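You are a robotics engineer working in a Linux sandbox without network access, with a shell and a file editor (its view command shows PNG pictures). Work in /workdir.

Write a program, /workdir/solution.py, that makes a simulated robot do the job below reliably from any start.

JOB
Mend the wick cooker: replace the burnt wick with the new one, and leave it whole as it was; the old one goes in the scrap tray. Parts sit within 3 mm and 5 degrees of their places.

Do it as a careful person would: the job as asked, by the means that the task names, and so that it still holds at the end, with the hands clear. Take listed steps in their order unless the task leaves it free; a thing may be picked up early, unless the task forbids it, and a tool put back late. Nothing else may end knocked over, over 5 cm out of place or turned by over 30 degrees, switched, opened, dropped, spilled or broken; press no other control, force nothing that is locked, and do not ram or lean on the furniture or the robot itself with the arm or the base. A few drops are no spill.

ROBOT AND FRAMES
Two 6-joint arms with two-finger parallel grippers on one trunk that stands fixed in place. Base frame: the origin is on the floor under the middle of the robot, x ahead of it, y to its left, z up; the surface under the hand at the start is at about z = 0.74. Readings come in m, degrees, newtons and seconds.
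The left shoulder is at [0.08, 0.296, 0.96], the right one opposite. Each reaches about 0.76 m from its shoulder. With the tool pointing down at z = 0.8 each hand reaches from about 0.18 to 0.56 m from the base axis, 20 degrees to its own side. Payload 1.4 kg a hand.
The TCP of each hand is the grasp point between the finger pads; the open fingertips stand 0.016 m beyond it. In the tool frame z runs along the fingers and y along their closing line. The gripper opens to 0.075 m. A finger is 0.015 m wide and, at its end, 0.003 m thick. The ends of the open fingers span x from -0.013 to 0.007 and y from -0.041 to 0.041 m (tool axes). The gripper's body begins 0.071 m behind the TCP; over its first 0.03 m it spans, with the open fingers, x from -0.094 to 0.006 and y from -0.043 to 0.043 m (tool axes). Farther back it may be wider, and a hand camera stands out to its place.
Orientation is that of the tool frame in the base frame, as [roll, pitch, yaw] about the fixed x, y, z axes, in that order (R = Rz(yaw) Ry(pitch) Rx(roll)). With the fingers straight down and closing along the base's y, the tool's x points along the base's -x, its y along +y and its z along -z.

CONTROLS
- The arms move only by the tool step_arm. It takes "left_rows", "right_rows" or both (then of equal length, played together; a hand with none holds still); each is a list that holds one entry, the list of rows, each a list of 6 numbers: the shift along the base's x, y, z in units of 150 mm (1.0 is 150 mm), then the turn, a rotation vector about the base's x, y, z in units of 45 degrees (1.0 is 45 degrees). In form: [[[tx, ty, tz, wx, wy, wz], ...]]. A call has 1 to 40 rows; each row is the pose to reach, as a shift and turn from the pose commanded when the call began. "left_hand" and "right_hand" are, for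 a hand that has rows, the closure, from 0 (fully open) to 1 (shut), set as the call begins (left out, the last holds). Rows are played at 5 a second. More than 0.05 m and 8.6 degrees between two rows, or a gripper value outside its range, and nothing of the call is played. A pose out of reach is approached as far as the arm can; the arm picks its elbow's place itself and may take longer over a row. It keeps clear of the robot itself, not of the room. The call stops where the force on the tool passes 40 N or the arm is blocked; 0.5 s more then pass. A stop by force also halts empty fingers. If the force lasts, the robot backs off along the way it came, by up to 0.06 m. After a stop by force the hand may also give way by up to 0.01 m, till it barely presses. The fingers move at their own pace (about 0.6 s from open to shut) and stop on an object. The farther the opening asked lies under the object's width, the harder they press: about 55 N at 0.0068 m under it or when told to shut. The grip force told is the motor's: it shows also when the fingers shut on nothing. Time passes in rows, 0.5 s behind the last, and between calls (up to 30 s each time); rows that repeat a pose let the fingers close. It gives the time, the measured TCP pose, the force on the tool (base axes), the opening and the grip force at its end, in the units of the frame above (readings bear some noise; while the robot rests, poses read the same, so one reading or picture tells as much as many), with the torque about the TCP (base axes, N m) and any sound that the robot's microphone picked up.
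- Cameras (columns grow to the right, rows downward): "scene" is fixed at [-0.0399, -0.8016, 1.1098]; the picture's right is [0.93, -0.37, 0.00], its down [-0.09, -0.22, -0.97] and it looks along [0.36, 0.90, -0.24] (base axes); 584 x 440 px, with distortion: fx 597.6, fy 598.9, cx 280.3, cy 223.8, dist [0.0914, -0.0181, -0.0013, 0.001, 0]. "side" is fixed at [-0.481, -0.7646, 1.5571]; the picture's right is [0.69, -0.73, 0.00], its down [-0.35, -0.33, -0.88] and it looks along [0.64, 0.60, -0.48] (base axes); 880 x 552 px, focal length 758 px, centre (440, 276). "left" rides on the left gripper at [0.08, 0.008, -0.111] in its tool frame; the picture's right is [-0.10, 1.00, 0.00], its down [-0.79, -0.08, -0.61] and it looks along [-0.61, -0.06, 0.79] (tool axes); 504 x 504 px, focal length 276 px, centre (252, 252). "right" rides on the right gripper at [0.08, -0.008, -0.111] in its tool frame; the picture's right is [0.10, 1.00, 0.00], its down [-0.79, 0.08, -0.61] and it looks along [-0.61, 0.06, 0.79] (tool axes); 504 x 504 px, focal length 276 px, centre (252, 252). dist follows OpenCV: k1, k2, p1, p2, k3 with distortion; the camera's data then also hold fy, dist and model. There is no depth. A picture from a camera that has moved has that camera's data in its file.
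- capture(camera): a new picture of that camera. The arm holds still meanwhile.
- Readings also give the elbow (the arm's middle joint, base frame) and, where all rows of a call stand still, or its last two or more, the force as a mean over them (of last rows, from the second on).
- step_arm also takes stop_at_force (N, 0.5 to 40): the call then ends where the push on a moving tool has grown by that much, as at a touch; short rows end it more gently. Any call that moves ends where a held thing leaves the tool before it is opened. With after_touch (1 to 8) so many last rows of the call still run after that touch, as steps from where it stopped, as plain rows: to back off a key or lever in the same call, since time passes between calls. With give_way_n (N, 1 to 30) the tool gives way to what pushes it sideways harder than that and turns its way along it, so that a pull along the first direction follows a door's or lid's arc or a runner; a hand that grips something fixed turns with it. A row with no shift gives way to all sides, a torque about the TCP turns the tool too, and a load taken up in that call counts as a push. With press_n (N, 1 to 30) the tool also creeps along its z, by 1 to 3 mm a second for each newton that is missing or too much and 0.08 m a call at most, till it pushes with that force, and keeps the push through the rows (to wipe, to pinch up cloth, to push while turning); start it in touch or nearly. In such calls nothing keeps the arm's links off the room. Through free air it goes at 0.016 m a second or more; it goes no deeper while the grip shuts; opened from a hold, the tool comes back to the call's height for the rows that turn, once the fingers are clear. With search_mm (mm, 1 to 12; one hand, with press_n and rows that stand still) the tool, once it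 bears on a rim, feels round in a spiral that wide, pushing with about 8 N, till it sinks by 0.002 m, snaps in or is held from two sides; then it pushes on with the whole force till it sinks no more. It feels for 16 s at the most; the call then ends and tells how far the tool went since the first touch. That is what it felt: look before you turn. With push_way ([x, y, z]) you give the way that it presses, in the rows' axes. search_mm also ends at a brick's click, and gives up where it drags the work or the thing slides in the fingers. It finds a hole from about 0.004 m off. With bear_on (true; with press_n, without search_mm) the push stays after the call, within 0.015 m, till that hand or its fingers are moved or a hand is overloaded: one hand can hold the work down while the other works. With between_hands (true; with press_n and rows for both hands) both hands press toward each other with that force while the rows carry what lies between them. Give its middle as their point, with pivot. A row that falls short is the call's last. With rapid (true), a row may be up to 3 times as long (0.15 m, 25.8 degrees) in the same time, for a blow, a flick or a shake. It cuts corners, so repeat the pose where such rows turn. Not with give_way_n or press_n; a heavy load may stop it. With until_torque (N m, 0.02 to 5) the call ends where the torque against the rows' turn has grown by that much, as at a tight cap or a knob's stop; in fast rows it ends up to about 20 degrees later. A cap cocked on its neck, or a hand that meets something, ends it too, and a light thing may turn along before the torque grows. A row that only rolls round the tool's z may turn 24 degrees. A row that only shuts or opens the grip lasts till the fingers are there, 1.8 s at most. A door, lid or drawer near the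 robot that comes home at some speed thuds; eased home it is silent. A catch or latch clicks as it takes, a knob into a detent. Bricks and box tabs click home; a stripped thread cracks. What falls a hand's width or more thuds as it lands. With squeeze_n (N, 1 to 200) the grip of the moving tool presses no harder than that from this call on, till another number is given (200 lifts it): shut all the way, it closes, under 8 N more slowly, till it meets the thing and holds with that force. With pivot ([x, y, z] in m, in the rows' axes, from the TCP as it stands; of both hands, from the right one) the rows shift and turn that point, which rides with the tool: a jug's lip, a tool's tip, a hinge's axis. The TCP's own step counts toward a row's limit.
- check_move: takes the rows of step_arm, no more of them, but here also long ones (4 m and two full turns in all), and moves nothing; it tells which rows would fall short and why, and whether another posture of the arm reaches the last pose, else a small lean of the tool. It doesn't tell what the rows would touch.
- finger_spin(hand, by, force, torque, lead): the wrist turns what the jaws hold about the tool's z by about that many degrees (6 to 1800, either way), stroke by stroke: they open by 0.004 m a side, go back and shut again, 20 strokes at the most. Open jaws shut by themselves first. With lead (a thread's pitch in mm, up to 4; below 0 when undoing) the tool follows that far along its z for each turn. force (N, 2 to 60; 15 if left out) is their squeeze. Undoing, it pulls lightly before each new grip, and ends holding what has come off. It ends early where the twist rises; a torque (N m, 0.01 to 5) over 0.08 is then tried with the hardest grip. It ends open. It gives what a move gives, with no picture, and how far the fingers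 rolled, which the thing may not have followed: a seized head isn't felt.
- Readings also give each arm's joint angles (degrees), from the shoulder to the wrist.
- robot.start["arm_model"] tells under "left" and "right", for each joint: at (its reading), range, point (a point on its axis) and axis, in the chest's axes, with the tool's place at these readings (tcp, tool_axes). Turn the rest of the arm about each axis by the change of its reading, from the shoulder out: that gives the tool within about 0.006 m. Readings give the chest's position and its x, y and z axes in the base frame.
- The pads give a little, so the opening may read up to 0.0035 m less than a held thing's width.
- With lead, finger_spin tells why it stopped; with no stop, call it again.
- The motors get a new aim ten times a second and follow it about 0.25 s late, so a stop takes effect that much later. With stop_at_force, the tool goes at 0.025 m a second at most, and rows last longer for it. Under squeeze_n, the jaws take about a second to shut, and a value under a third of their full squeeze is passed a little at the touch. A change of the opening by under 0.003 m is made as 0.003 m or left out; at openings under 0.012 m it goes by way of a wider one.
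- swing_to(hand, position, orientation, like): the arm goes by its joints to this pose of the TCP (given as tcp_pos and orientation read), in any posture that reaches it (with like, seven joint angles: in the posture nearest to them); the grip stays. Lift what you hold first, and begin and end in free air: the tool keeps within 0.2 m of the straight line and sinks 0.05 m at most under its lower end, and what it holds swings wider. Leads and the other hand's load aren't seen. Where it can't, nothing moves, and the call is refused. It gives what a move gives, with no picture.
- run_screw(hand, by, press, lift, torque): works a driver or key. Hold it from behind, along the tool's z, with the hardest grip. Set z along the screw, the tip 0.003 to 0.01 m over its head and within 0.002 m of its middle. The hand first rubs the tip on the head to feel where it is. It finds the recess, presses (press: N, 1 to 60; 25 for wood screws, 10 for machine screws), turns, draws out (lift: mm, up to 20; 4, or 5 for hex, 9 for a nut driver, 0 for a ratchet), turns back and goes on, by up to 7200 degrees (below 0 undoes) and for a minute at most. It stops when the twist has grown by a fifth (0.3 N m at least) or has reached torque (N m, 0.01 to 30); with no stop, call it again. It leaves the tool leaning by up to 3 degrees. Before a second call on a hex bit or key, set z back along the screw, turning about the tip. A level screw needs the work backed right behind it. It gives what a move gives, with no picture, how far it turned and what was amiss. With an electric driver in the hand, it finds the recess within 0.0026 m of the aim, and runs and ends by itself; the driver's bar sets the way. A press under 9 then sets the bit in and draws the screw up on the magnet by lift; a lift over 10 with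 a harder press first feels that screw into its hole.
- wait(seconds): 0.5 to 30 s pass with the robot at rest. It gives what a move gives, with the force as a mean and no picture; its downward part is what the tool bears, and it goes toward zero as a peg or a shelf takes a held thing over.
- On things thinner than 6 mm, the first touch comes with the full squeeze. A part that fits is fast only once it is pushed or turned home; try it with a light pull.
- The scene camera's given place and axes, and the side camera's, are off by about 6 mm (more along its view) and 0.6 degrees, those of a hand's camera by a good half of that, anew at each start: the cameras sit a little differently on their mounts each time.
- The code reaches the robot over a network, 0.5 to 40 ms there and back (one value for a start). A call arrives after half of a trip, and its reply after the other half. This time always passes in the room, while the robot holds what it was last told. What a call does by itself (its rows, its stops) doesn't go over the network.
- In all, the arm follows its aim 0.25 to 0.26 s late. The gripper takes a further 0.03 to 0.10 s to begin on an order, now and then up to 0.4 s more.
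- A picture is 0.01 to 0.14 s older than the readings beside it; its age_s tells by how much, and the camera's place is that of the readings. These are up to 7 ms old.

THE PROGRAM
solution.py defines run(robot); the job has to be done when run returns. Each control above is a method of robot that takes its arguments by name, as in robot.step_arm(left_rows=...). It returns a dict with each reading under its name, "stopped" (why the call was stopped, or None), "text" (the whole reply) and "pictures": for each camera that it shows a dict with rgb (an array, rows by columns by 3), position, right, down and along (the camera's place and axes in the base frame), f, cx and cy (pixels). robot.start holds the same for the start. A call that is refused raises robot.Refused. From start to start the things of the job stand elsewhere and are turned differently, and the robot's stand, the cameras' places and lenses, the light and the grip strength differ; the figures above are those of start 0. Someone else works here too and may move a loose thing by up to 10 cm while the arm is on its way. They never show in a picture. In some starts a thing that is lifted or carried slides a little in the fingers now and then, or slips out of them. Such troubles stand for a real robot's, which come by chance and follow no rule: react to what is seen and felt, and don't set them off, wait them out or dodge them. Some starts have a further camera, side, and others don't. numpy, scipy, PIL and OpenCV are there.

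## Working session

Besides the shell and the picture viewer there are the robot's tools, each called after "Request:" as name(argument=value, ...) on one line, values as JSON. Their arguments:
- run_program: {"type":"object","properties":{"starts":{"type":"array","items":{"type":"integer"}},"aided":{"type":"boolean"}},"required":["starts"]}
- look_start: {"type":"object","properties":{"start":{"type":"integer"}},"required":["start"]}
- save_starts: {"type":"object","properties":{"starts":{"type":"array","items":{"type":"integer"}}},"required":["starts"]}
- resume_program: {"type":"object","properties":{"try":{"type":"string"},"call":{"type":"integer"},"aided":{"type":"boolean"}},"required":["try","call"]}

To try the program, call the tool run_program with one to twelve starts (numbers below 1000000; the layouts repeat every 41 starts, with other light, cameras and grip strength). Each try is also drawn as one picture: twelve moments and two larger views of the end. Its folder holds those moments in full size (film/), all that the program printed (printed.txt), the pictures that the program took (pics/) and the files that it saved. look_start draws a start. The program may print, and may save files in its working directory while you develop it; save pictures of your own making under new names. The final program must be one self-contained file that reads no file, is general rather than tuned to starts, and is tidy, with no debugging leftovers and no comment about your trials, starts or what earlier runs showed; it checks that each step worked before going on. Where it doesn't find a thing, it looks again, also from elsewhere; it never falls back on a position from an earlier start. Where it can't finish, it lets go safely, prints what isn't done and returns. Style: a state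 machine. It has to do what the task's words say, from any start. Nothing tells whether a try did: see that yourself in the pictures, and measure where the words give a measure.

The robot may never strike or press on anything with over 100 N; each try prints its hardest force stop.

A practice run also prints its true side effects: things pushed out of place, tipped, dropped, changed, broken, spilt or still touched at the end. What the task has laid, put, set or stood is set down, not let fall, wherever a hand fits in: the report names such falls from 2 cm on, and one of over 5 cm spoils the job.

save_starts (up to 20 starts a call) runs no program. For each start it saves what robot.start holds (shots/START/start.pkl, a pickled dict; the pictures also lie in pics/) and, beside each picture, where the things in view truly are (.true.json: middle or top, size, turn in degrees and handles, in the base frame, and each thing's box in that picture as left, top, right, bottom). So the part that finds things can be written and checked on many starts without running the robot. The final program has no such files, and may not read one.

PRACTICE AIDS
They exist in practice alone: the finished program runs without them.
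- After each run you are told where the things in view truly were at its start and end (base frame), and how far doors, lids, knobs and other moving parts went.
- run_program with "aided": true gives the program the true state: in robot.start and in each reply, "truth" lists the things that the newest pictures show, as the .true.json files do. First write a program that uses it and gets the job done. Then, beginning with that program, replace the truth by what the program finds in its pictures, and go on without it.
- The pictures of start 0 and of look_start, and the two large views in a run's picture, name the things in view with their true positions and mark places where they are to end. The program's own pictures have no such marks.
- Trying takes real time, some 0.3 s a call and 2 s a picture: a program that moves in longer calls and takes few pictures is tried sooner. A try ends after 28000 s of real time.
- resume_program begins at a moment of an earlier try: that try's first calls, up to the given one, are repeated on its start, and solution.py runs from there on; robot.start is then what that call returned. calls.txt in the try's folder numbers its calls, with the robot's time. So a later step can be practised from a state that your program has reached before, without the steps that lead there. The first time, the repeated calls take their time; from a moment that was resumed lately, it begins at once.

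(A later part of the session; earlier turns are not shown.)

```bash
cd /workdir; ls; wc -l src/* dev.py lib.py; cat src/00_head.py src/10_geom.py src/20_shape.py src/25_parts.py
```

```text
ba.py
baf.py
calib.py
dev.py
dims.json
ex_base.py
ex_dis.py
ex_id.py
fr.py
fr2.py
kin.py
lib.py
mk.sh
mont.py
obs0.pkl
obs8.pkl
old
pics
plot.py
runs
shots
solution.py
src
start0
sub.py
t1.py
t2.py
t3.py
t4.py
t5.py
t6.py
t7.py
tab.py
v
   27 src/00_head.py
  106 src/10_geom.py
  129 src/20_shape.py
  185 src/25_parts.py
  261 src/30_view.py
   51 src/40_chain.py
  187 src/45_arm.py
  159 src/50_scene.py
  192 src/60_plan.py
  246 src/70_skills.py
  104 src/80_job.py
   71 dev.py
   43 lib.py
 1761 total
import collections
import contextlib
import functools
import itertools

import cv2
import numpy as np
from scipy.linalg import block_diag
from scipy.ndimage import maximum_filter1d
from scipy.spatial import ConvexHull
from scipy.spatial.transform import Rotation

TABLE = 0.74            # height of the table top
OPEN = 0.075            # widest opening of a gripper

# The cooker, measured from the middle of its foot; its control knob points along -y.
DECK = 0.055
COLLAR_TOP = 0.069
TUBE_TOP = 0.099
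LEG_TOP = 0.140
PIN_TOP = 0.152
LEG_CIRCLE = 0.0791
LEG_ANGLES = (90, 210, 330)
BAR_ANGLES = (30, 150, 270)
TRAY_SIZE = np.array([0.150, 0.120, 0.028])
TRAY_FLOOR = 0.004

# ---------------------------------------------------------------- geometry

UP = np.array([0.0, 0.0, 1.0])


def rot(vector):
    return cv2.Rodrigues(np.asarray(vector, float))[0]


def rotvec(matrix):
    return Rotation.from_matrix(matrix[:3, :3]).as_rotvec()


def rot_z(degrees):
    return rot(UP * np.radians(degrees))


def unit(v):
    return v / np.maximum(np.linalg.norm(v, axis=-1, keepdims=True), 1e-12)


def squared(matrix):
    """The rotation nearest to the matrix."""
    u, _, vt = np.linalg.svd(np.asarray(matrix, float))
    return u @ vt


def pose(position=(0, 0, 0), rotation=None):
    T = np.eye(4)
    T[:3, 3] = position
    if rotation is not None:
        T[:3, :3] = rotation
    return T


def inverse(T):
    return pose(-T[:3, :3].T @ T[:3, 3], T[:3, :3].T)


def apply(T, points):
    return np.asarray(points, float) @ T[:3, :3].T + T[:3, 3]


def shifted(T, shift):
    return pose(T[:3, 3] + shift, T[:3, :3])


def nudged(T, step):
    """T shifted by step[:3] and turned about its own origin by step[3:], in the outer axes."""
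    return pose(T[:3, 3] + step[:3], rot(step[3:]) @ T[:3, :3])


def difference(A, B):
    """The step that nudges B onto A."""
    return np.r_[A[:3, 3] - B[:3, 3], rotvec(A[:3, :3] @ B[:3, :3].T)]


def wrap(angle, period=360.0):
    return (angle + period / 2) % period - period / 2


def bearing(v):
    return float(np.degrees(np.arctan2(v[1], v[0])))


def angle_between(a, b):
    return float(np.degrees(np.arctan2(np.linalg.norm(np.cross(a, b)), a @ b)))


def swing(a, b):
    """The shortest rotation that takes direction a to direction b."""
    return rot(unit(np.cross(a, b)) * np.radians(angle_between(a, b)))


def polar(radius, degrees, z=0.0):
    a = np.radians(degrees)
    return np.array([radius * np.cos(a), radius * np.sin(a), z])



def ring_points(radius, z, count=24):
    return np.array([polar(radius, 360 * k / count, z) for k in range(count)])


def box_corners(low, high):
    return np.array(list(itertools.product(*zip(low, high))), float)


def tool_rotation(heading, lean):
    """Fingers closing level, pointing down but leant forward by lean degrees toward the heading."""
    return rot_z(heading) @ rot([0, -np.radians(lean), 0]) @ np.diag([-1.0, 1.0, -1.0])


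def heading_of(tool):
    return bearing(tool[:3, 1]) - 90


def tilt_of(T):
    return angle_between(T[:3, 2], UP)


def turn_of(T):
    """How far a pose that is about upright is turned about the vertical."""
    return bearing([T[0, 0] + T[1, 1], T[1, 0] - T[0, 1]])


# ---------------------------------------------------------------- shapes

class Shape:
    """A rigid thing as its creases, its round walls (for outlines) and the solids that hide things."""

    SPACING = 0.003
    COARSE = 0.015
    SKIN = 0.0003

    def __init__(self):
        self.points, self.tangents = np.zeros((0, 3)), np.zeros((0, 3))
        self.walls, self.tubes, self.hulls = [], [], []
        self.cloud = np.zeros((0, 3))

    def crease(self, points, tangents):
        self.points = np.vstack([self.points, points])
        self.tangents = np.vstack([self.tangents, np.broadcast_to(tangents, points.shape)])

    def line(self, a, b):
        a, b = np.asarray(a, float), np.asarray(b, float)
        n = max(1, round(np.linalg.norm(b - a) / self.SPACING))
        self.crease(a + np.outer((np.arange(n) + 0.5) / n, b - a), unit(b - a))

    def circle(self, radius, z, frame=np.eye(4), sweep=2 * np.pi):
        n = max(8, round(sweep * radius / self.SPACING))
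        a = sweep * (np.arange(n) + 0.5) / n
        self.crease(apply(frame, np.c_[radius * np.cos(a), radius * np.sin(a), np.full(n, z)]),
                    np.c_[-np.sin(a), np.cos(a), np.zeros(n)] @ frame[:3, :3].T)

    def wall(self, r0, z0, r1, z1, frame=np.eye(4), bore=0.0):
        """A cylinder or cone about the frame's z, solid down to the bore."""
        self.walls.append((frame, r0, z0, r1, z1, max(1, round((z1 - z0) / self.SPACING * 1.5))))
        self.tubes.append((inverse(frame), bore, min(r0, r1), z0, z1))
        for share in np.linspace(0, 1, 2 + int((z1 - z0) / self.COARSE)):
            radius = r0 + share * (r1 - r0)
            ring = ring_points(radius, z0 + share * (z1 - z0), 4 + int(6 * radius / self.COARSE))
            self.cloud = np.vstack([self.cloud, apply(frame, ring)])

    def tube(self, bore, radius, z0, z1, frame=np.eye(4)):
        self.wall(radius, z0, radius, z1, frame, bore)
        for r in (bore, radius):
            if r > 0:
                self.circle(r, z0, frame)
                self.circle(r, z1, frame)

    def hull(self, corners):
        solid = ConvexHull(corners)
        self.hulls.append(np.unique(solid.equations.round(7), axis=0))
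        for i, j in {pair for face in solid.simplices for pair in itertools.combinations(sorted(face), 2)}:
            a, b = solid.points[[i, j]]
            self.cloud = np.vstack([self.cloud, np.linspace(a, b, 2 + int(np.linalg.norm(b - a) / self.COARSE))])

    def box(self, low, high, frame=np.eye(4)):
        corners = apply(frame, box_corners(low, high))
        for i, j in itertools.combinations(range(8), 2):
            if i ^ j in (1, 2, 4):
                self.line(corners[i], corners[j])
        self.hull(corners)

    def edges(self, eye):
        """Points and tangents of all creases and of the outlines seen from the eye (own frame)."""
        points, tangents = [self.points], [self.tangents]
        for frame, r0, z0, r1, z1, n in self.walls:
            e = apply(inverse(frame), eye)
            cosine = (r0 + (e[2] - z0) * (r1 - r0) / (z1 - z0)) / max(np.hypot(e[0], e[1]), 1e-6)
            if abs(cosine) >= 1:
                continue
            along = (np.arange(n) + 0.5) / n
            for side in (-1, 1):
                angle = bearing(e) + side * np.degrees(np.arccos(cosine))
                a, b = apply(frame, [polar(r0, angle, z0), polar(r1, angle, z1)])
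                points.append(a + np.outer(along, b - a))
                tangents.append(np.tile(unit(b - a), (n, 1)))
        return np.vstack(points), np.vstack(tangents)

    def hides(self, eye, points):
        """Which of the points this shape hides from the eye (all in its own frame)."""
        hidden = np.zeros(len(points), bool)
        skin = self.SKIN
        with np.errstate(divide="ignore", invalid="ignore"):
            for frame, bore, radius, z0, z1 in self.tubes:
                e = apply(frame, eye)
                d = apply(frame, points) - e
                ta, tb = (z0 + skin - e[2]) / d[:, 2], (z1 - skin - e[2]) / d[:, 2]
                enter, leave = np.maximum(np.minimum(ta, tb), 0), np.minimum(np.maximum(ta, tb), 1)
                a = d[:, 0] ** 2 + d[:, 1] ** 2
                middle = -(d[:, :2] @ e[:2]) / a
                miss = e[:2] @ e[:2] - middle ** 2 * a
                half = np.sqrt(((radius - skin) ** 2 - miss) / a)
                enter, leave = np.maximum(enter, middle - half), np.minimum(leave, middle + half)
                hit = enter < leave
                if bore > 0:
                    half = np.sqrt(((bore + skin) ** 2 - miss) / a)
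                    hit &= ~((enter > middle - half) & (leave < middle + half))
                hidden |= hit
            for planes in self.hulls:
                outside = planes[:, :3] @ eye + planes[:, 3] + skin
                rate = (points - eye) @ planes[:, :3].T
                t = -outside / rate
                enter = np.where(rate < 0, t, 0).max(axis=1, initial=0)
                leave = np.where(rate >= 0, t, 1).min(axis=1, initial=1)
                hidden |= enter < leave
        return hidden


    def distance(self, points):
        """A lower bound of how far the nearest of the points (own frame) is from the solids."""
        nearest = np.inf
        for frame, bore, radius, z0, z1 in self.tubes:
            p = apply(frame, points)
            r = np.hypot(p[:, 0], p[:, 1])
            radial = np.maximum(r - radius, bore - r if bore > 0 else -1.0)
            axial = np.maximum(z0 - p[:, 2], p[:, 2] - z1)
            outside = np.hypot(np.maximum(radial, 0), np.maximum(axial, 0))
            nearest = min(nearest, (outside + np.minimum(np.maximum(radial, axial), 0)).min())
        for planes in self.hulls:
            nearest = min(nearest, (points @ planes[:, :3].T + planes[:, 3]).max(axis=1).min())
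        return nearest


def gap(shape, place, other, other_place, enough=0.04):
    """The room between two placed shapes, measured up to enough."""
    room = enough
    between = inverse(other_place) @ place
    for points, solid in ((apply(between, shape.cloud), other), (apply(inverse(between), other.cloud), shape)):
        near = ((points > solid.cloud.min(axis=0) - enough) & (points < solid.cloud.max(axis=0) + enough)).all(axis=1)
        if near.any():
            room = min(room, solid.distance(points[near]))
    return room
def cooker_shape():
    shape = Shape()
    shape.wall(0.095, 0.0044, 0.095, 0.0482)
    shape.wall(0.095, 0.0482, 0.089, DECK)
    shape.wall(0.0225, DECK, 0.0225, 0.0958)
    shape.wall(0.0225, 0.0958, 0.0185, TUBE_TOP)
    for radius, z in ((0.095, 0.0044), (0.095, 0.026), (0.095, 0.0482), (0.089, DECK),
                      (0.0225, DECK), (0.0225, 0.0958), (0.0185, TUBE_TOP)):
        shape.circle(radius, z)
    shape.tube(0.0416, 0.046, DECK, COLLAR_TOP)
    for angle in LEG_ANGLES:
        leg = pose(polar(LEG_CIRCLE, angle))
        shape.tube(0, 0.0063, DECK, LEG_TOP, leg)
        shape.wall(0.0038, LEG_TOP, 0.0038, 0.1497, leg)
        shape.wall(0.0038, 0.1497, 0.0019, PIN_TOP, leg)
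        shape.circle(0.0019, PIN_TOP, leg)
    shape.tube(0, 0.0119, DECK, 0.064, pose(polar(0.0682, 31)))
    spindle = pose([0, 0, 0.0623], rot([np.pi / 2, 0, 0]))
    shape.wall(0.0012, 0.046, 0.0012, 0.104, spindle)
    shape.tube(0, 0.0128, 0.104, 0.110, spindle)
    return shape


def support_shape():
    shape = Shape()
    shape.tube(0.068, 0.090, 0, 0.0058)
    for angle in BAR_ANGLES:
        bar = pose(rotation=rot_z(angle))
        shape.box([0, -0.0032, 0.0183], [0.0889, 0.0032, 0.0333], bar)
        shape.box([0.0681, -0.0032, 0.0058], [0.0889, 0.0032, 0.0193], bar)
    for angle in LEG_ANGLES:
        shape.circle(0.0043, 0.0063, pose(polar(LEG_CIRCLE, angle)))
    return shape


def chimney_shape():
    shape = Shape()
    shape.tube(0.0353, 0.0391, 0, 0.0795)
    shape.tube(0, 0.0181, 0.079, 0.0795)
    shape.tube(0, 0.0076, 0.0795, 0.099)
    for angle in (0, 120, 240):
        shape.box([0.0171, -0.003, 0.079], [0.0363, 0.003, 0.0795], pose(rotation=rot_z(angle)))
    return shape


def wick_shape():
    shape = Shape()
    shape.tube(0.0231, 0.028, 0, 0.050)
    shape.circle(0.028, 0.0281)
    return shape


def tray_shape():
    shape = Shape()
    corner, wall, height = 0.014, 0.004, TRAY_SIZE[2]
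    for quarter in range(4):
        side = pose(rotation=rot_z(90 * quarter))
        x, y = np.roll(TRAY_SIZE[:2], quarter) / 2
        for inset, z in ((wall, 0.001), (0, height), (wall, height)):
            shape.line(*apply(side, [[x - inset, corner - y, z], [x - inset, y - corner, z]]))
            shape.circle(corner - inset, z, side @ pose([x - corner, y - corner, 0]), np.pi / 2)
        shape.hull(apply(side, box_corners([x - wall, corner / 2 - y, 0], [x, y - corner / 2, height])))
    shape.hull(box_corners([*(wall - TRAY_SIZE[:2] / 2), 0], [*(TRAY_SIZE[:2] / 2 - wall), TRAY_FLOOR]))
    return shape


def finger_edges(opening, side, frame):
    """The finger edges that a hand's own camera sees, put into the given frame."""
    corners = 0.001 * np.array([
        [6.52, 2.08, 15.94], [6.37, 7.21, -11.63], [6.62, 22.1, -47.73], [5.56, -0.54, 14.48], [-5.39, 0.07, 15.96],
        [-17.28, 0.03, 2.25], [-56.04, 2.37, -42.27], [9.4, 2.71, -62.97], [7.17, 22.44, -61.43]])
    shape = Shape()
    shape.SPACING = 0.0015
    for sign in (-1, 1):
        finger = apply(frame, (corners + [0, opening / 2, 0]) * [1, sign, 1])
        heel = [(7, 8)] if (sign < 0) == (side == "left") else []
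        for i, j in [(0, 1), (1, 2), (3, 4), (4, 5), (5, 6), (3, 7), (0, 3)] + heel:
            shape.line(finger[i], finger[j])
    return shape


@functools.lru_cache(None)
def hand_shape(opening, margin=0.0):
    """The fingers and the gripper's body, in the tool frame."""
    shape = Shape()
    outline = [(6.5, 16, 2.5), (-5.5, 16, 2.5), (7, -48, 22.5), (9, -63, 23), (-56, -42, 12), (-76, -63, 23)]
    finger = 0.001 * np.array([[x, y, z] for x, z, thickness in outline for y in (0, thickness)])
    finger += margin * np.sign(finger - [0, 0.001, 0])
    for sign in (-1, 1):
        shape.hull((finger + [0, opening / 2, 0]) * [1, sign, 1])
    half = max(0.048, opening / 2 + 0.024) + margin
    shape.hull(box_corners([-0.094, -half, -0.105], [0.010, half, -0.062 + margin]))
    shape.wall(0.042, -0.23, 0.042, -0.105, pose([-0.042, 0, 0]))
    return shape


def camera_shape():
    """The hand camera and its stalk, in the tool frame."""
    shape = Shape()
    shape.hull(np.vstack([box_corners([0.068, -0.026, -0.135], [0.103, 0.026, -0.098]),
                          box_corners([-0.01, -0.01, -0.18], [0, 0.01, -0.15])]))
    return shape


def trunk_shape():
    """The shelf on which the arms stand."""
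    shape = Shape()
    shape.hull(box_corners([-0.05, -0.42, 0.84], [0.15, 0.42, 0.895]))
    return shape


def is_green(rgb, _):
    return (rgb[..., 1] > 1.25 * rgb[..., 0] + 4) & (rgb[..., 1] > rgb[..., 2])


def is_red(rgb, _):
    return rgb[..., 0] > 1.5 * np.maximum(rgb[..., 1], rgb[..., 2]) + 10


def is_pale(rgb, white):
    return rgb.min(axis=-1) > 0.45 * white


def is_dark(rgb, white):
    return rgb.mean(axis=-1) < 0.55 * white


def is_brass(rgb, _):
    return rgb[..., 0] > 1.45 * rgb[..., 2] + 4


class Thing:
    """A thing and where it is believed to be: on the table, on another thing or in a hand."""

    def __init__(self, name, shape, colour=None, marks=None):
        self.name, self.shape = name, shape
        self.colour, self.marks = colour, marks
        self.parent, self.local = None, None
        self.last_seen = None

    @property
    def radius(self):
        return np.linalg.norm(self.shape.points[:, :2], axis=1).max()

    @property
    def known(self):
        return self.local is not None and (not isinstance(self.parent, Thing) or self.parent.known)

    @property
    def place(self):
        return self.local if self.parent is None else self.parent.place @ self.local

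    def relative(self, place):
        local = place if self.parent is None else inverse(self.parent.place) @ place
        return pose(local[:3, 3], squared(local[:3, :3]))

    def put(self, place, parent=None):
        self.parent = parent
        self.local = self.relative(place)

    def lineage(self):
        """The thing itself and all that carries it."""
        if isinstance(self.parent, Thing):
            return [self, *self.parent.lineage()]
        return [self] if self.parent is None else [self, self.parent]


class Part(Thing):
    """A part of the cooker that comes off.

    pad: the height at which it is pinched; width: what it measures there; opening and force: of the fingers.
    seat, entry, clear: the height of its foot over the cooker's when it sits, first engages and is drawn free.
    period: the turn after which it looks the same, 0 if it is round."""

    def __init__(self, name, shape, colour, marks, pad, width, opening, force, seat, entry, clear, period):
        super().__init__(name, shape, colour, marks)
        self.pad, self.width, self.opening, self.force = pad, width, opening, force
        self.seat, self.entry, self.clear, self.period = seat, entry, clear, period
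        self.turn = 0.0             # how it was turned on the cooker
        self.moved, self.stages = False, 0

    def grasp(self, heading, lean, along=0.0):
        """The tool's pose in the part's frame."""
        return pose(polar(along, heading, self.pad), tool_rotation(heading, lean)) @ pose([0, 0, -0.009])
```

```bash
cd /workdir; cat src/30_view.py src/40_chain.py
```

```text
# ---------------------------------------------------------------- pictures and fitting

class View:
    """A picture from a hand's camera, which follows the arm's calibration."""

    def __init__(self, picture, arm, things):
        self.arm, self.things = arm, things
        self.rgb = np.ascontiguousarray(picture["rgb"][:, :, :3], np.float32)
        self.height, self.width = self.rgb.shape[:2]
        self.focal = float(picture["f"])
        self.centre = np.array([picture["cx"], picture["cy"]], float) - 0.5
        self.smooth = cv2.GaussianBlur(self.rgb, (0, 0), 0.6)
        self.white = float(np.percentile(self.rgb[:self.height // 2].mean(axis=-1), 85))
        self.hand = hand_shape(round(arm.opening, 3), 0.0015)
        self.update()

    def update(self):
        self.camera = self.arm.place @ self.arm.mount
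        self.eye = self.camera[:3, 3]

    def project(self, points):
        c = (points - self.eye) @ self.camera[:3, :3]
        return c[..., :2] / np.maximum(c[..., 2:], 1e-3) * self.focal + self.centre

    def gradient(self, points, normals):
        """How fast each point's pixel moves along its normal as the point moves."""
        c = (points - self.eye) @ self.camera[:3, :3]
        depth = np.maximum(c[:, 2:], 1e-3)
        return np.c_[normals, -(normals * c[:, :2] / depth).sum(axis=1)] @ self.camera[:3, :3].T * self.focal / depth

    def inside(self, pixels, margin=2):
        return ((pixels >= margin) & (pixels <= np.array([self.width, self.height]) - 1 - margin)).all(axis=-1)

    def sees(self, points, ignore=None):
        """Which points lie in the picture with neither the hand nor a known thing before them."""
        seen = self.inside(self.project(points)) & ((points - self.eye) @ self.camera[:3, 2] > 0.02)
        solids = [(thing.shape, thing.place) for thing in self.things if thing.known and ignore not in thing.lineage()]
        for shape, place in solids + ([(self.hand, self.arm.place)] if self.hand else []):
            back = inverse(place)
            seen[seen] = ~shape.hides(apply(back, self.eye), apply(back, points[seen]))
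        return seen

    def sample(self, pixels, image=None):
        pixels = np.asarray(pixels, np.float32)
        grid = pixels.reshape(len(pixels), -1, 2)
        values = cv2.remap(self.smooth if image is None else image, grid[..., 0], grid[..., 1], cv2.INTER_LINEAR)
        return values.reshape(pixels.shape[:-1] + values.shape[2:])

    def outline(self, thing):
        """The thing's visible edge points (own frame), their pixels and pixel normals."""
        place = thing.place
        points, tangents = thing.shape.edges(apply(inverse(place), self.eye))
        keep = self.sees(apply(place, points))
        points, tangents = points[keep], tangents[keep]
        pixels = self.project(apply(place, points))
        along = self.project(apply(place, points + 1e-4 * tangents)) - pixels
        return points, pixels, unit(along)[:, ::-1] * [1, -1]

    def edge_candidates(self, pixels, normals, reach, count=4):
        """Offsets along each normal at which the picture has an edge, and how clear each is (0 to 1)."""
        steps = np.arange(-reach - 1.5, reach + 1.6, 0.5)
        line = pixels[:, None] + steps[None, :, None] * normals[:, None]
        side = (normals[:, ::-1] * [1, -1])[:, None]
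        before, middle, after = (self.sample(line + k * side) for k in (-1.2, 0, 1.2))
        profile = (before + middle + after) / 3
        across = np.linalg.norm(profile[:, 2:] - profile[:, :-2], axis=-1)
        lengthwise = np.linalg.norm(after - before, axis=-1)[:, 1:-1] / 2.4
        level = profile[:, 1:-1].mean(axis=-1)
        a, b, c = across[:, :-2], across[:, 1:-1], across[:, 2:]
        strength = np.maximum(b - 1.5 * lengthwise[:, 1:-1], 0) / (3 + 0.06 * level[:, 1:-1])
        strength *= (b > a) & (b >= c) & (b > 0.4 * maximum_filter1d(across, 11, axis=1)[:, 1:-1])
        strength *= self.inside(line[:, 2:-2], 3)
        offsets = steps[2:-2] + 0.25 * (a - c) / np.minimum(a - 2 * b + c, -1e-6)
        best = np.argsort(-strength, axis=1)[:, :count]
        strength = np.take_along_axis(strength, best, 1)
        offsets = np.clip(np.take_along_axis(offsets, best, 1), -reach - 1, reach + 1)
        return offsets, strength ** 2 / (1 + strength ** 2)

    def match(self, thing):
        """The share of the thing's outline that lies on edges; nothing if too little shows or the colour is wrong."""
        _, pixels, normals = self.outline(thing)
        if len(pixels) < 25:
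            return 0.0
        if thing.colour:
            marks = apply(thing.place, thing.marks)
            marks = marks[self.sees(marks)]
            if len(marks) >= 4 and thing.colour(self.sample(self.project(marks)), self.white).mean() < 0.5:
                return 0.0
        offsets, strength = self.edge_candidates(pixels, normals, 3)
        return float((strength * (np.abs(offsets) < 1.2)).max(axis=1).mean())

    def shown(self, thing):
        """The share of the thing that is in the picture and behind nothing else."""
        return self.sees(apply(thing.place, thing.shape.points[::4]), ignore=thing).mean()

    def patches(self):
        """Labels for the smooth stretches that have the colour of the picture's bright upper half: the table."""
        log = np.log(cv2.GaussianBlur(self.rgb, (0, 0), 1.3) + 8)
        light = log.mean(axis=-1)
        tint = log - light[..., None]
        slope = np.hypot(*(np.linalg.norm(cv2.Sobel(log, cv2.CV_32F, *order, scale=1 / 8), axis=-1)
                           for order in ((1, 0), (0, 1))))
        low, high = np.percentile(light[:self.height // 2], (70, 95))
        typical = (light >= low) & (light <= high) & (np.arange(self.height) < self.height // 2)[:, None]
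        alike = np.linalg.norm(tint - np.median(tint[typical], axis=0), axis=-1) < 0.1
        alike &= (light > low - 0.55) & (slope < max(0.026, 3 * np.median(slope[typical])))
        alike = cv2.morphologyEx(alike.astype(np.uint8), cv2.MORPH_OPEN, np.ones((5, 5)))
        _, labels, stats, _ = cv2.connectedComponentsWithStats(alike, connectivity=4)
        return labels * (stats[:, cv2.CC_STAT_AREA] > 600)[labels]

    def edge_maps(self):
        """For eight directions of the normal, how clear an edge lies near each pixel, less the clutter around."""
        gx, gy = (cv2.Sobel(self.smooth, cv2.CV_32F, *order, scale=1 / 8) for order in ((1, 0), (0, 1)))
        scale = 3 + 0.06 * self.smooth.mean(axis=-1)
        maps = []
        for angle in np.arange(8) * np.pi / 8:
            c, s = float(np.cos(angle)), float(np.sin(angle))
            across, lengthwise = np.linalg.norm(gx * c + gy * s, axis=-1), np.linalg.norm(gy * c - gx * s, axis=-1)
            strength = (np.maximum(across - 1.5 * lengthwise, 0) / scale) ** 2
            near = cv2.GaussianBlur(cv2.dilate(strength / (1 + strength), np.ones((3, 3))), (0, 0), 1.0)
            maps.append(near - 0.7 * cv2.blur(near, (21, 21)))
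        return np.array(maps)


WIDE = ((24, 12), (16, 8), (10, 5), (6, 3), (4, 1.5), (3, 0.8))
NARROW = WIDE[3:] + WIDE[-1:]
MIDDLING = WIDE[2:]


def spread(shift, lift, tilt, turn):
    """How far a thing may be from where it is believed: sideways, in height (m), tilted and turned (degrees)."""
    return np.r_[shift, shift, lift, np.radians([tilt, tilt, turn])]


class Fit:
    """Moves the free things, and the arm's joint offsets, till their outlines lie on the picture's edges.

    The beliefs are left as they were until the fit is accepted."""

    def __init__(self, view, free, schedule, start=None):
        self.view, self.free = view, free
        arm = view.arm
        before = self.state()
        for thing, local in (start or {}).items():
            thing.local = local
        shown = [thing for thing in view.things if thing.known and any(t in free for t in thing.lineage())]
        prior = block_diag(np.linalg.inv(arm.doubt), *(np.diag(s ** -2) for s in free.values()))
        moved = np.zeros(len(prior))
        for reach, blur in schedule:
            outlines = [(thing, *view.outline(thing)) for thing in shown]
            edges = [(*item, *view.edge_candidates(*item[2:], reach)) for item in outlines if len(item[1])]
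            for _ in range(3):
                information, pull = prior.copy(), -prior @ moved
                for thing, points, pixels, normals, offsets, strength in edges:
                    points = apply(thing.place, points)
                    misses = offsets - ((view.project(points) - pixels) * normals).sum(axis=1, keepdims=True)
                    weights = strength * np.exp(-0.5 * (misses / blur) ** 2)
                    weights /= (weights.sum(axis=1, keepdims=True) + 0.15) * 4 * blur ** 2
                    slopes = self.slopes(thing, points, normals)
                    information += slopes.T @ (slopes * weights.sum(axis=1, keepdims=True))
                    pull += slopes.T @ (weights * misses).sum(axis=1)
                step = np.linalg.solve(information, pull)
                moved += step
                self.advance(step)
        self.matches = {thing: view.match(thing) for thing in shown}
        self.quality = min(self.matches[thing] for thing in free)
        self.shown = min(view.shown(thing) for thing in free)
        counts = [len(points) for _, points, _, _ in outlines]
        self.score = np.dot(list(self.matches.values()), counts) / max(sum(counts), 1)
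        self.doubt = np.linalg.inv(information)[:6, :6]
        self.result = self.state()
        self.restore(before)

    def slopes(self, thing, points, normals):
        """How each edge point's pixel moves with each of the unknowns."""
        arm, lineage = self.view.arm, thing.lineage()
        gradient = self.view.gradient(points, normals)

        def about(carrier):
            if carrier not in lineage and carrier is not arm:
                return np.zeros((len(points), 6))
            return np.c_[gradient, np.cross(points - carrier.place[:3, 3], gradient)]

        return np.hstack([-about(arm) @ arm.jacobian * (arm not in lineage), *map(about, self.free)])

    def advance(self, step):
        steps = step.reshape(-1, 6)
        places = [thing.relative(nudged(thing.place, change)) for thing, change in zip(self.free, steps[1:])]
        self.restore((self.view.arm.offsets + steps[0], places))

    def state(self):
        return self.view.arm.offsets, [thing.local for thing in self.free]

    def restore(self, state):
        self.view.arm.calibrate(state[0])
        for thing, local in zip(self.free, state[1]):
            thing.local = local
        self.view.update()

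    def accept(self):
        self.restore(self.result)
        self.view.arm.doubt = self.doubt


def table_grid(step, centre=(0.45, 0.0), radius=0.75):
    """Points of the table's plane within the radius, in front of the robot."""
    ticks = np.arange(-radius, radius + step / 2, step)
    points = np.array([[centre[0] + x, centre[1] + y, TABLE] for x in ticks for y in ticks
                       if np.hypot(x, y) <= radius + step / 2])
    return points[(points[:, 0] > 0.12) & (points[:, 0] < 0.85)]


def best_apart(scored, count, apart=0.02):
    """The best of the (score, place) pairs, no two of them at the same spot."""
    chosen = []
    for _, place in sorted(scored, key=lambda pair: -pair[0]):
        if len(chosen) < count and all(np.linalg.norm(place[:3, 3] - other[:3, 3]) > apart for other in chosen):
            chosen.append(place)
    return chosen


def colour_guesses(view, thing, radius, height):
    """Spots where a drum of this size would cover much of the thing's colour and no bare table."""
    step = 0.005
    x, y = np.meshgrid(np.arange(0.1, 0.85, step), np.arange(-0.65, 0.65, step), indexing="ij")
    ticks = np.arange(-radius, radius + step / 2, step)
    disc = np.hypot(*np.meshgrid(ticks, ticks)) <= radius
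    evidence = thing.colour(view.smooth, view.white).astype(np.float32) - (view.patches > 0)
    layers = [view.sample(view.project(np.stack([x, y, np.full_like(x, TABLE + z)], axis=-1)), evidence)
              for z in (0.005, height / 2, height)]
    score = cv2.filter2D(np.mean(layers, axis=0), -1, disc / disc.sum(), borderType=cv2.BORDER_CONSTANT)
    peaks = (score == cv2.dilate(score, np.ones((15, 15)))) & (score > 0.15)
    return best_apart([(s, pose([*spot, TABLE])) for s, *spot in zip(score[peaks], x[peaks], y[peaks])], 2, radius)


def outline_guesses(view, thing, rests, centre, radius, count=5):
    """Places near the centre at which the thing, resting in one of the given ways, would explain the edges best."""
    cell = 0.048
    shifts = np.array([[x, y, 0] for x in np.linspace(-0.024, 0.024, 13) for y in np.linspace(-0.024, 0.024, 13)])
    before, scored = thing.local, []
    spots = table_grid(cell, centre, radius)
    for spot in spots[view.inside(view.project(spots), -20)]:
        for rest in rests:
            thing.local = shifted(rest, spot)
            if view.shown(thing) < 0.5:
                continue
            points, _, normals = view.outline(thing)
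            if len(points) < 40:
                continue
            pick = slice(None, None, 1 + len(points) // 150)
            pixels = view.project(apply(thing.local, points[pick]) + shifts[:, None]).round().astype(int)
            ways = np.round(np.arctan2(normals[pick, 1], normals[pick, 0]) * 8 / np.pi).astype(int) % 8
            inside = view.inside(pixels)
            values = view.edge_maps[ways, pixels[..., 1] * inside, pixels[..., 0] * inside] * inside
            scores = values.sum(axis=1) / (values.shape[1] + 20)
            scored.append((scores.max(), shifted(thing.local, shifts[scores.argmax()])))
    thing.local = before
    return best_apart(scored, count)

# ---------------------------------------------------------------- the arms

class Trouble(Exception):
    """A step didn't work."""


class Chain:
    """One arm's six joints, from the model that the robot reports."""

    def __init__(self, start, side):
        model = start["arm_model"][side]
        self.used = [i for i, (low, high) in enumerate(model["range"]) if high > low]
        chest = pose(start["chest position"], squared(start["chest axes"]).T)
        self.home = np.radians(np.array(model["at"])[self.used])
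        self.limits = np.radians(np.array(model["range"])[self.used])
        self.points = apply(chest, np.array(model["point"])[self.used])
        self.axes = unit(np.array(model["axis"])[self.used] @ chest[:3, :3].T)
        self.tool = chest @ pose(model["tcp"], squared(model["tool_axes"]).T)

    def forward(self, q):
        """The tool's pose and the Jacobian."""
        R, t = np.eye(3), np.zeros(3)
        axes, points = np.empty((6, 3)), np.empty((6, 3))
        for i in range(6):
            axes[i], points[i] = R @ self.axes[i], R @ self.points[i] + t
            R = R @ rot(self.axes[i] * (q[i] - self.home[i]))
            t = points[i] - R @ self.points[i]
        T = pose(t, R) @ self.tool
        return T, np.vstack([np.cross(axes, T[:3, 3] - points).T, axes.T])

    def solve(self, T, q):
        """Joint angles for the pose, sought from q, and by how much they miss it."""
        scale = np.array([1, 1, 1, 0.2, 0.2, 0.2])
        for _ in range(25):
            now, jacobian = self.forward(q)
            error = difference(T, now) * scale
            if np.abs(error).max() < 1e-5:
                break
            A = jacobian * scale[:, None]
            step = np.linalg.solve(A.T @ A + 2e-5 * np.eye(6), A.T @ error)
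            q = np.clip(q + step * min(1.0, 0.5 / np.abs(step).max()), *self.limits.T)
        return q, float(np.linalg.norm(error))

    def refine(self, T, q):
        """Joint angles that agree best with both the rounded joint readings and the pose reading."""
        now, jacobian = self.forward(q)
        weight = np.array([1, 1, 1, 0.1, 0.1, 0.1])
        A = np.vstack([jacobian * weight[:, None], 0.1 * np.eye(6)])
        return q + np.linalg.lstsq(A, np.r_[difference(T, now) * weight, np.zeros(6)], rcond=None)[0]
```

```bash
cd /workdir; cat src/45_arm.py
```

```text
COARSE = spread(0.004, 0.005, 2, 3)
FINE = spread(0.0014, 0.002, 1.2, 1.5)
FINEST = spread(0.0007, 0.0025, 0.8, 0.6)


class Arm:
    """One arm with its hand and camera.

    Its joints read wrong by offsets that are learnt from pictures. They also sag and stick, so each command
    leads its joint by what the load and the friction take, and the last millimetres are made by short pulses."""

    PLAY = np.radians([0.45, 0.15, 1.15, 1.2, 1.1, 1.0])            # what friction takes from a moving joint
    PLAY_PER_LEVER = np.radians([0, 3.6, 0, 0, 0, 0])
    SAG_PER_LEVER = np.radians([0, 0.6, 0, 0, 0, 0])
    COMPLIANCE = 1 / np.array([80, 80, 80, 14, 10, 10])             # radians per N m
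    BREAKAWAY = np.array([2.5, 1.55, 1.45, 1.2, 1.25, 1.35])        # the least pulse that moves a joint, in plays
    PULSE_GAIN = np.array([0.65, 0.8, 0.6, 0.42, 0.42, 0.5])
    PULSE_SCATTER = np.radians([0.09, 0.3, 0.24, 0.12, 0.05, 0.08])
    LONGEST_PULSE = np.radians(0.7)
    STILL = np.radians(0.12)
    LIMIT_MARGIN = np.radians([[5, 5], [5, 5], [24, 5], [5, 5], [8, 8], [5, 5]]) * [1, -1]

    def __init__(self, robot, side):
        self.robot, self.side = robot, side
        self.chain = Chain(robot.start, side)
        self.offsets = np.zeros(6)
        self.doubt = np.diag(np.radians([1.0, 1.5, 1.5, 3.0, 2.0, 2.0]) ** 2)
        self.read(robot.start)
        self.aim, self.looked_from = self.reading, self.q
        self.stuck = np.zeros(6)
        self.mount = self.load = None

    def read(self, reply):
        side = self.side
        turn = Rotation.from_euler("xyz", reply[side + "_orientation"], degrees=True).as_matrix()
        angles = np.radians(np.array(reply[side + "_joint angles"])[self.chain.used])
        self.reading = self.chain.refine(pose(reply[side + "_tcp_pos"], turn), angles)
        self.opening = reply[side + "_opening"]
        self.calibrate(self.offsets)

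    def calibrate(self, offsets):
        self.offsets, self.q = offsets, self.reading + offsets
        self.place, self.jacobian = self.chain.forward(self.q)

    def picture(self):
        picture = self.robot.capture(camera=self.side)["pictures"][self.side]
        if self.mount is None:
            axes = squared([picture[key] for key in ("right", "down", "along")]).T
            self.mount = inverse(self.chain.forward(self.reading)[0]) @ pose(picture["position"], axes)
        drift = 0.001 + 0.008 * np.linalg.norm(self.q - self.looked_from)
        self.doubt = self.doubt + np.eye(6) * drift ** 2
        self.looked_from = self.q
        return picture

    def heading_to(self, point):
        return bearing(point - self.chain.points[0])

    def distance_to(self, point):
        return float(np.linalg.norm((point - self.chain.points[0])[:2]))

    def joints(self, target, near=None):
        """Joint angles for a pose of the tool, well within the limits, or None."""
        if near is None:
            near = np.radians([-self.heading_to(target[:3, 3]), 20, 85, 45, 90, 0])
        q, miss = self.chain.solve(target, near)
        low, high = (self.chain.limits + self.LIMIT_MARGIN).T
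        free = (q >= np.minimum(low, self.q - 0.01)) & (q <= np.maximum(high, self.q + 0.01))
        return q if miss < 0.001 and free.all() else None

    def line(self, target, pace, start=None):
        """Joint angles along the straight way to the pose, or None where it can't be kept."""
        q = self.q if start is None else start
        begin = self.chain.forward(q)[0]
        step = difference(target, begin)
        n = int(max(np.linalg.norm(step[:3]), 0.25 * np.linalg.norm(step[3:])) / pace) + 1
        path = []
        for k in range(n):
            q = self.joints(nudged(begin, step * (k + 1) / n), q)
            if q is None:
                return None
            path.append(q)
        return path

    @staticmethod
    def arc(start, end, pace):
        """Joint angles that go evenly from start to end."""
        return list(np.linspace(start, end, 2 + int(0.4 * np.abs(end - start).max() / pace))[1:])

    def friction(self, q):
        """The lead that holds the arm and its load at q, and the further lead that keeps each joint moving."""
        tool, jacobian = self.chain.forward(q)
        sag = self.SAG_PER_LEVER * jacobian[2]
        if self.load:
            lift = self.load.weight * UP
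            sag = sag + self.COMPLIANCE * (np.r_[lift, np.cross(tool[:3, :3] @ self.load.local[:3, 3], lift)] @ jacobian)
        return sag, self.PLAY + self.PLAY_PER_LEVER * np.abs(jacobian[2])

    def command(self, aims, **options):
        """Plays joint aims as rows."""
        joints, poses = [self.aim], [self.chain.forward(self.aim)[0]]
        for aim in aims:
            aim = np.clip(aim - self.offsets, *(self.chain.limits + [0.005, -0.005]).T)
            step = difference(self.chain.forward(aim)[0], poses[-1])
            n = int(max(np.linalg.norm(step[:3]) / 0.045, np.linalg.norm(step[3:]) / np.radians(7.8))) + 1
            for q in np.linspace(joints[-1], aim, n + 1)[1:]:
                joints.append(q)
                poses.append(self.chain.forward(q)[0])
        for first in range(0, len(poses) - 1, 40):
            steps = [difference(T, poses[first]) for T in poses[first + 1:first + 41]]
            rows = [(step / np.repeat([0.15, np.pi / 4], 3)).tolist() for step in steps]
            reply = self.robot.step_arm(**{self.side + "_rows": [rows]}, **options)
            self.read(reply)
            self.aim = joints[first + len(rows)]
            if reply["stopped"] or "short" in reply["text"] or "commanded pose is now" in reply["text"]:
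                self.aim = self.reading
                raise Trouble(f"the {self.side} arm {reply['stopped'] or 'fell short'}")

    def follow(self, path):
        """Runs along a list of joint angles and ends with the commands relaxed."""
        path = np.array([self.q, *path])
        ways = np.zeros_like(path)
        for joint in range(6):
            mark = 0
            for k in range(1, len(path)):
                change = path[k, joint] - path[mark, joint]
                if abs(change) > self.STILL:
                    ways[mark + 1:k + 1, joint], mark = np.sign(change), k
            ways[mark + 1:, joint] = ways[mark, joint]
        ways[0] = 0.8 * ways[1]
        sags, plays = np.array([self.friction(q) for q in path]).swapaxes(0, 1)
        aims = list(path + sags + ways * plays)
        self.command(aims + [aims[-1], aims[-1], path[-1] + sags[-1]])

    def move(self, target, pace=0.01):
        path = self.line(target, pace)
        if path is None:
            raise Trouble(f"the {self.side} arm can't reach far enough")
        self.follow(path)

    def pulse(self, change):
        """Shifts the joints a little; where that is less than a stick-slip jump, by a brief command."""
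        before, size = self.q, np.abs(change)
        sag, play = self.friction(before)
        way, brief = np.sign(change) * (size > np.radians(0.04)), size < self.LONGEST_PULSE
        lead = np.where(brief, self.BREAKAWAY * play + size / self.PULSE_GAIN, play + size) + self.stuck
        rest, push = before + sag, way * lead
        self.command([rest + push * ~brief] * (1 if brief.all() else 3) + [rest + push, rest + way * size / 2])
        idle = way * (self.q - before) < 0.3 * size
        self.stuck = np.where(way == 0, self.stuck, np.minimum(self.stuck + 0.2 * play, 0.8 * play) * idle)

    def error(self, target, point=(0, 0, 0)):
        """The shift of a point of the tool, and the turn, that are missing to the pose."""
        return np.r_[apply(target, point) - apply(self.place, point), difference(target, self.place)[3:]]

    def miss(self, target, tolerance, point=(0, 0, 0)):
        """The largest of the errors, in tolerances."""
        return float(np.abs(self.error(target, point) / tolerance).max())

    def steer(self, target, tolerance, point=(0, 0, 0)):
        """One pulse toward the pose, by those joints that gain more than they scatter. False if none would."""
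        moves, turns = self.jacobian[:3], self.jacobian[3:]
        effect = np.vstack([moves + np.cross(turns.T, self.place[:3, :3] @ point).T, turns]) / tolerance[:, None]
        error = self.error(target, point) / tolerance
        scatter = (np.linalg.norm(effect, axis=0) * self.PULSE_SCATTER) ** 2

        def option(used):
            change = np.linalg.lstsq(effect * used, error, rcond=None)[0] * used
            return np.sum((error - effect @ change) ** 2) + scatter @ used, change

        change = min(map(option, itertools.product((0, 1), repeat=6)), key=lambda pair: pair[0])[1]
        if change.any():
            self.pulse(change * min(1, 0.04 / np.abs(change).max()))
        return change.any()

    def settle(self, target, tolerance, point=(0, 0, 0)):
        """Brings the tool, and above all the given point of it, to the pose."""
        if self.miss(target, COARSE, point) > 2:
            self.move(target, 0.008)
        for _ in range(8):
            if self.miss(target, tolerance, point) < 1 or not self.steer(target, tolerance, point):
                break

    def grip(self, opening, force=200, rows=5):
        closure = float(np.clip(1 - opening / OPEN, 0, 1))
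        rest = self.q + self.friction(self.q)[0]
        self.command([rest] * rows, **{self.side + "_hand": closure}, squeeze_n=force)
```

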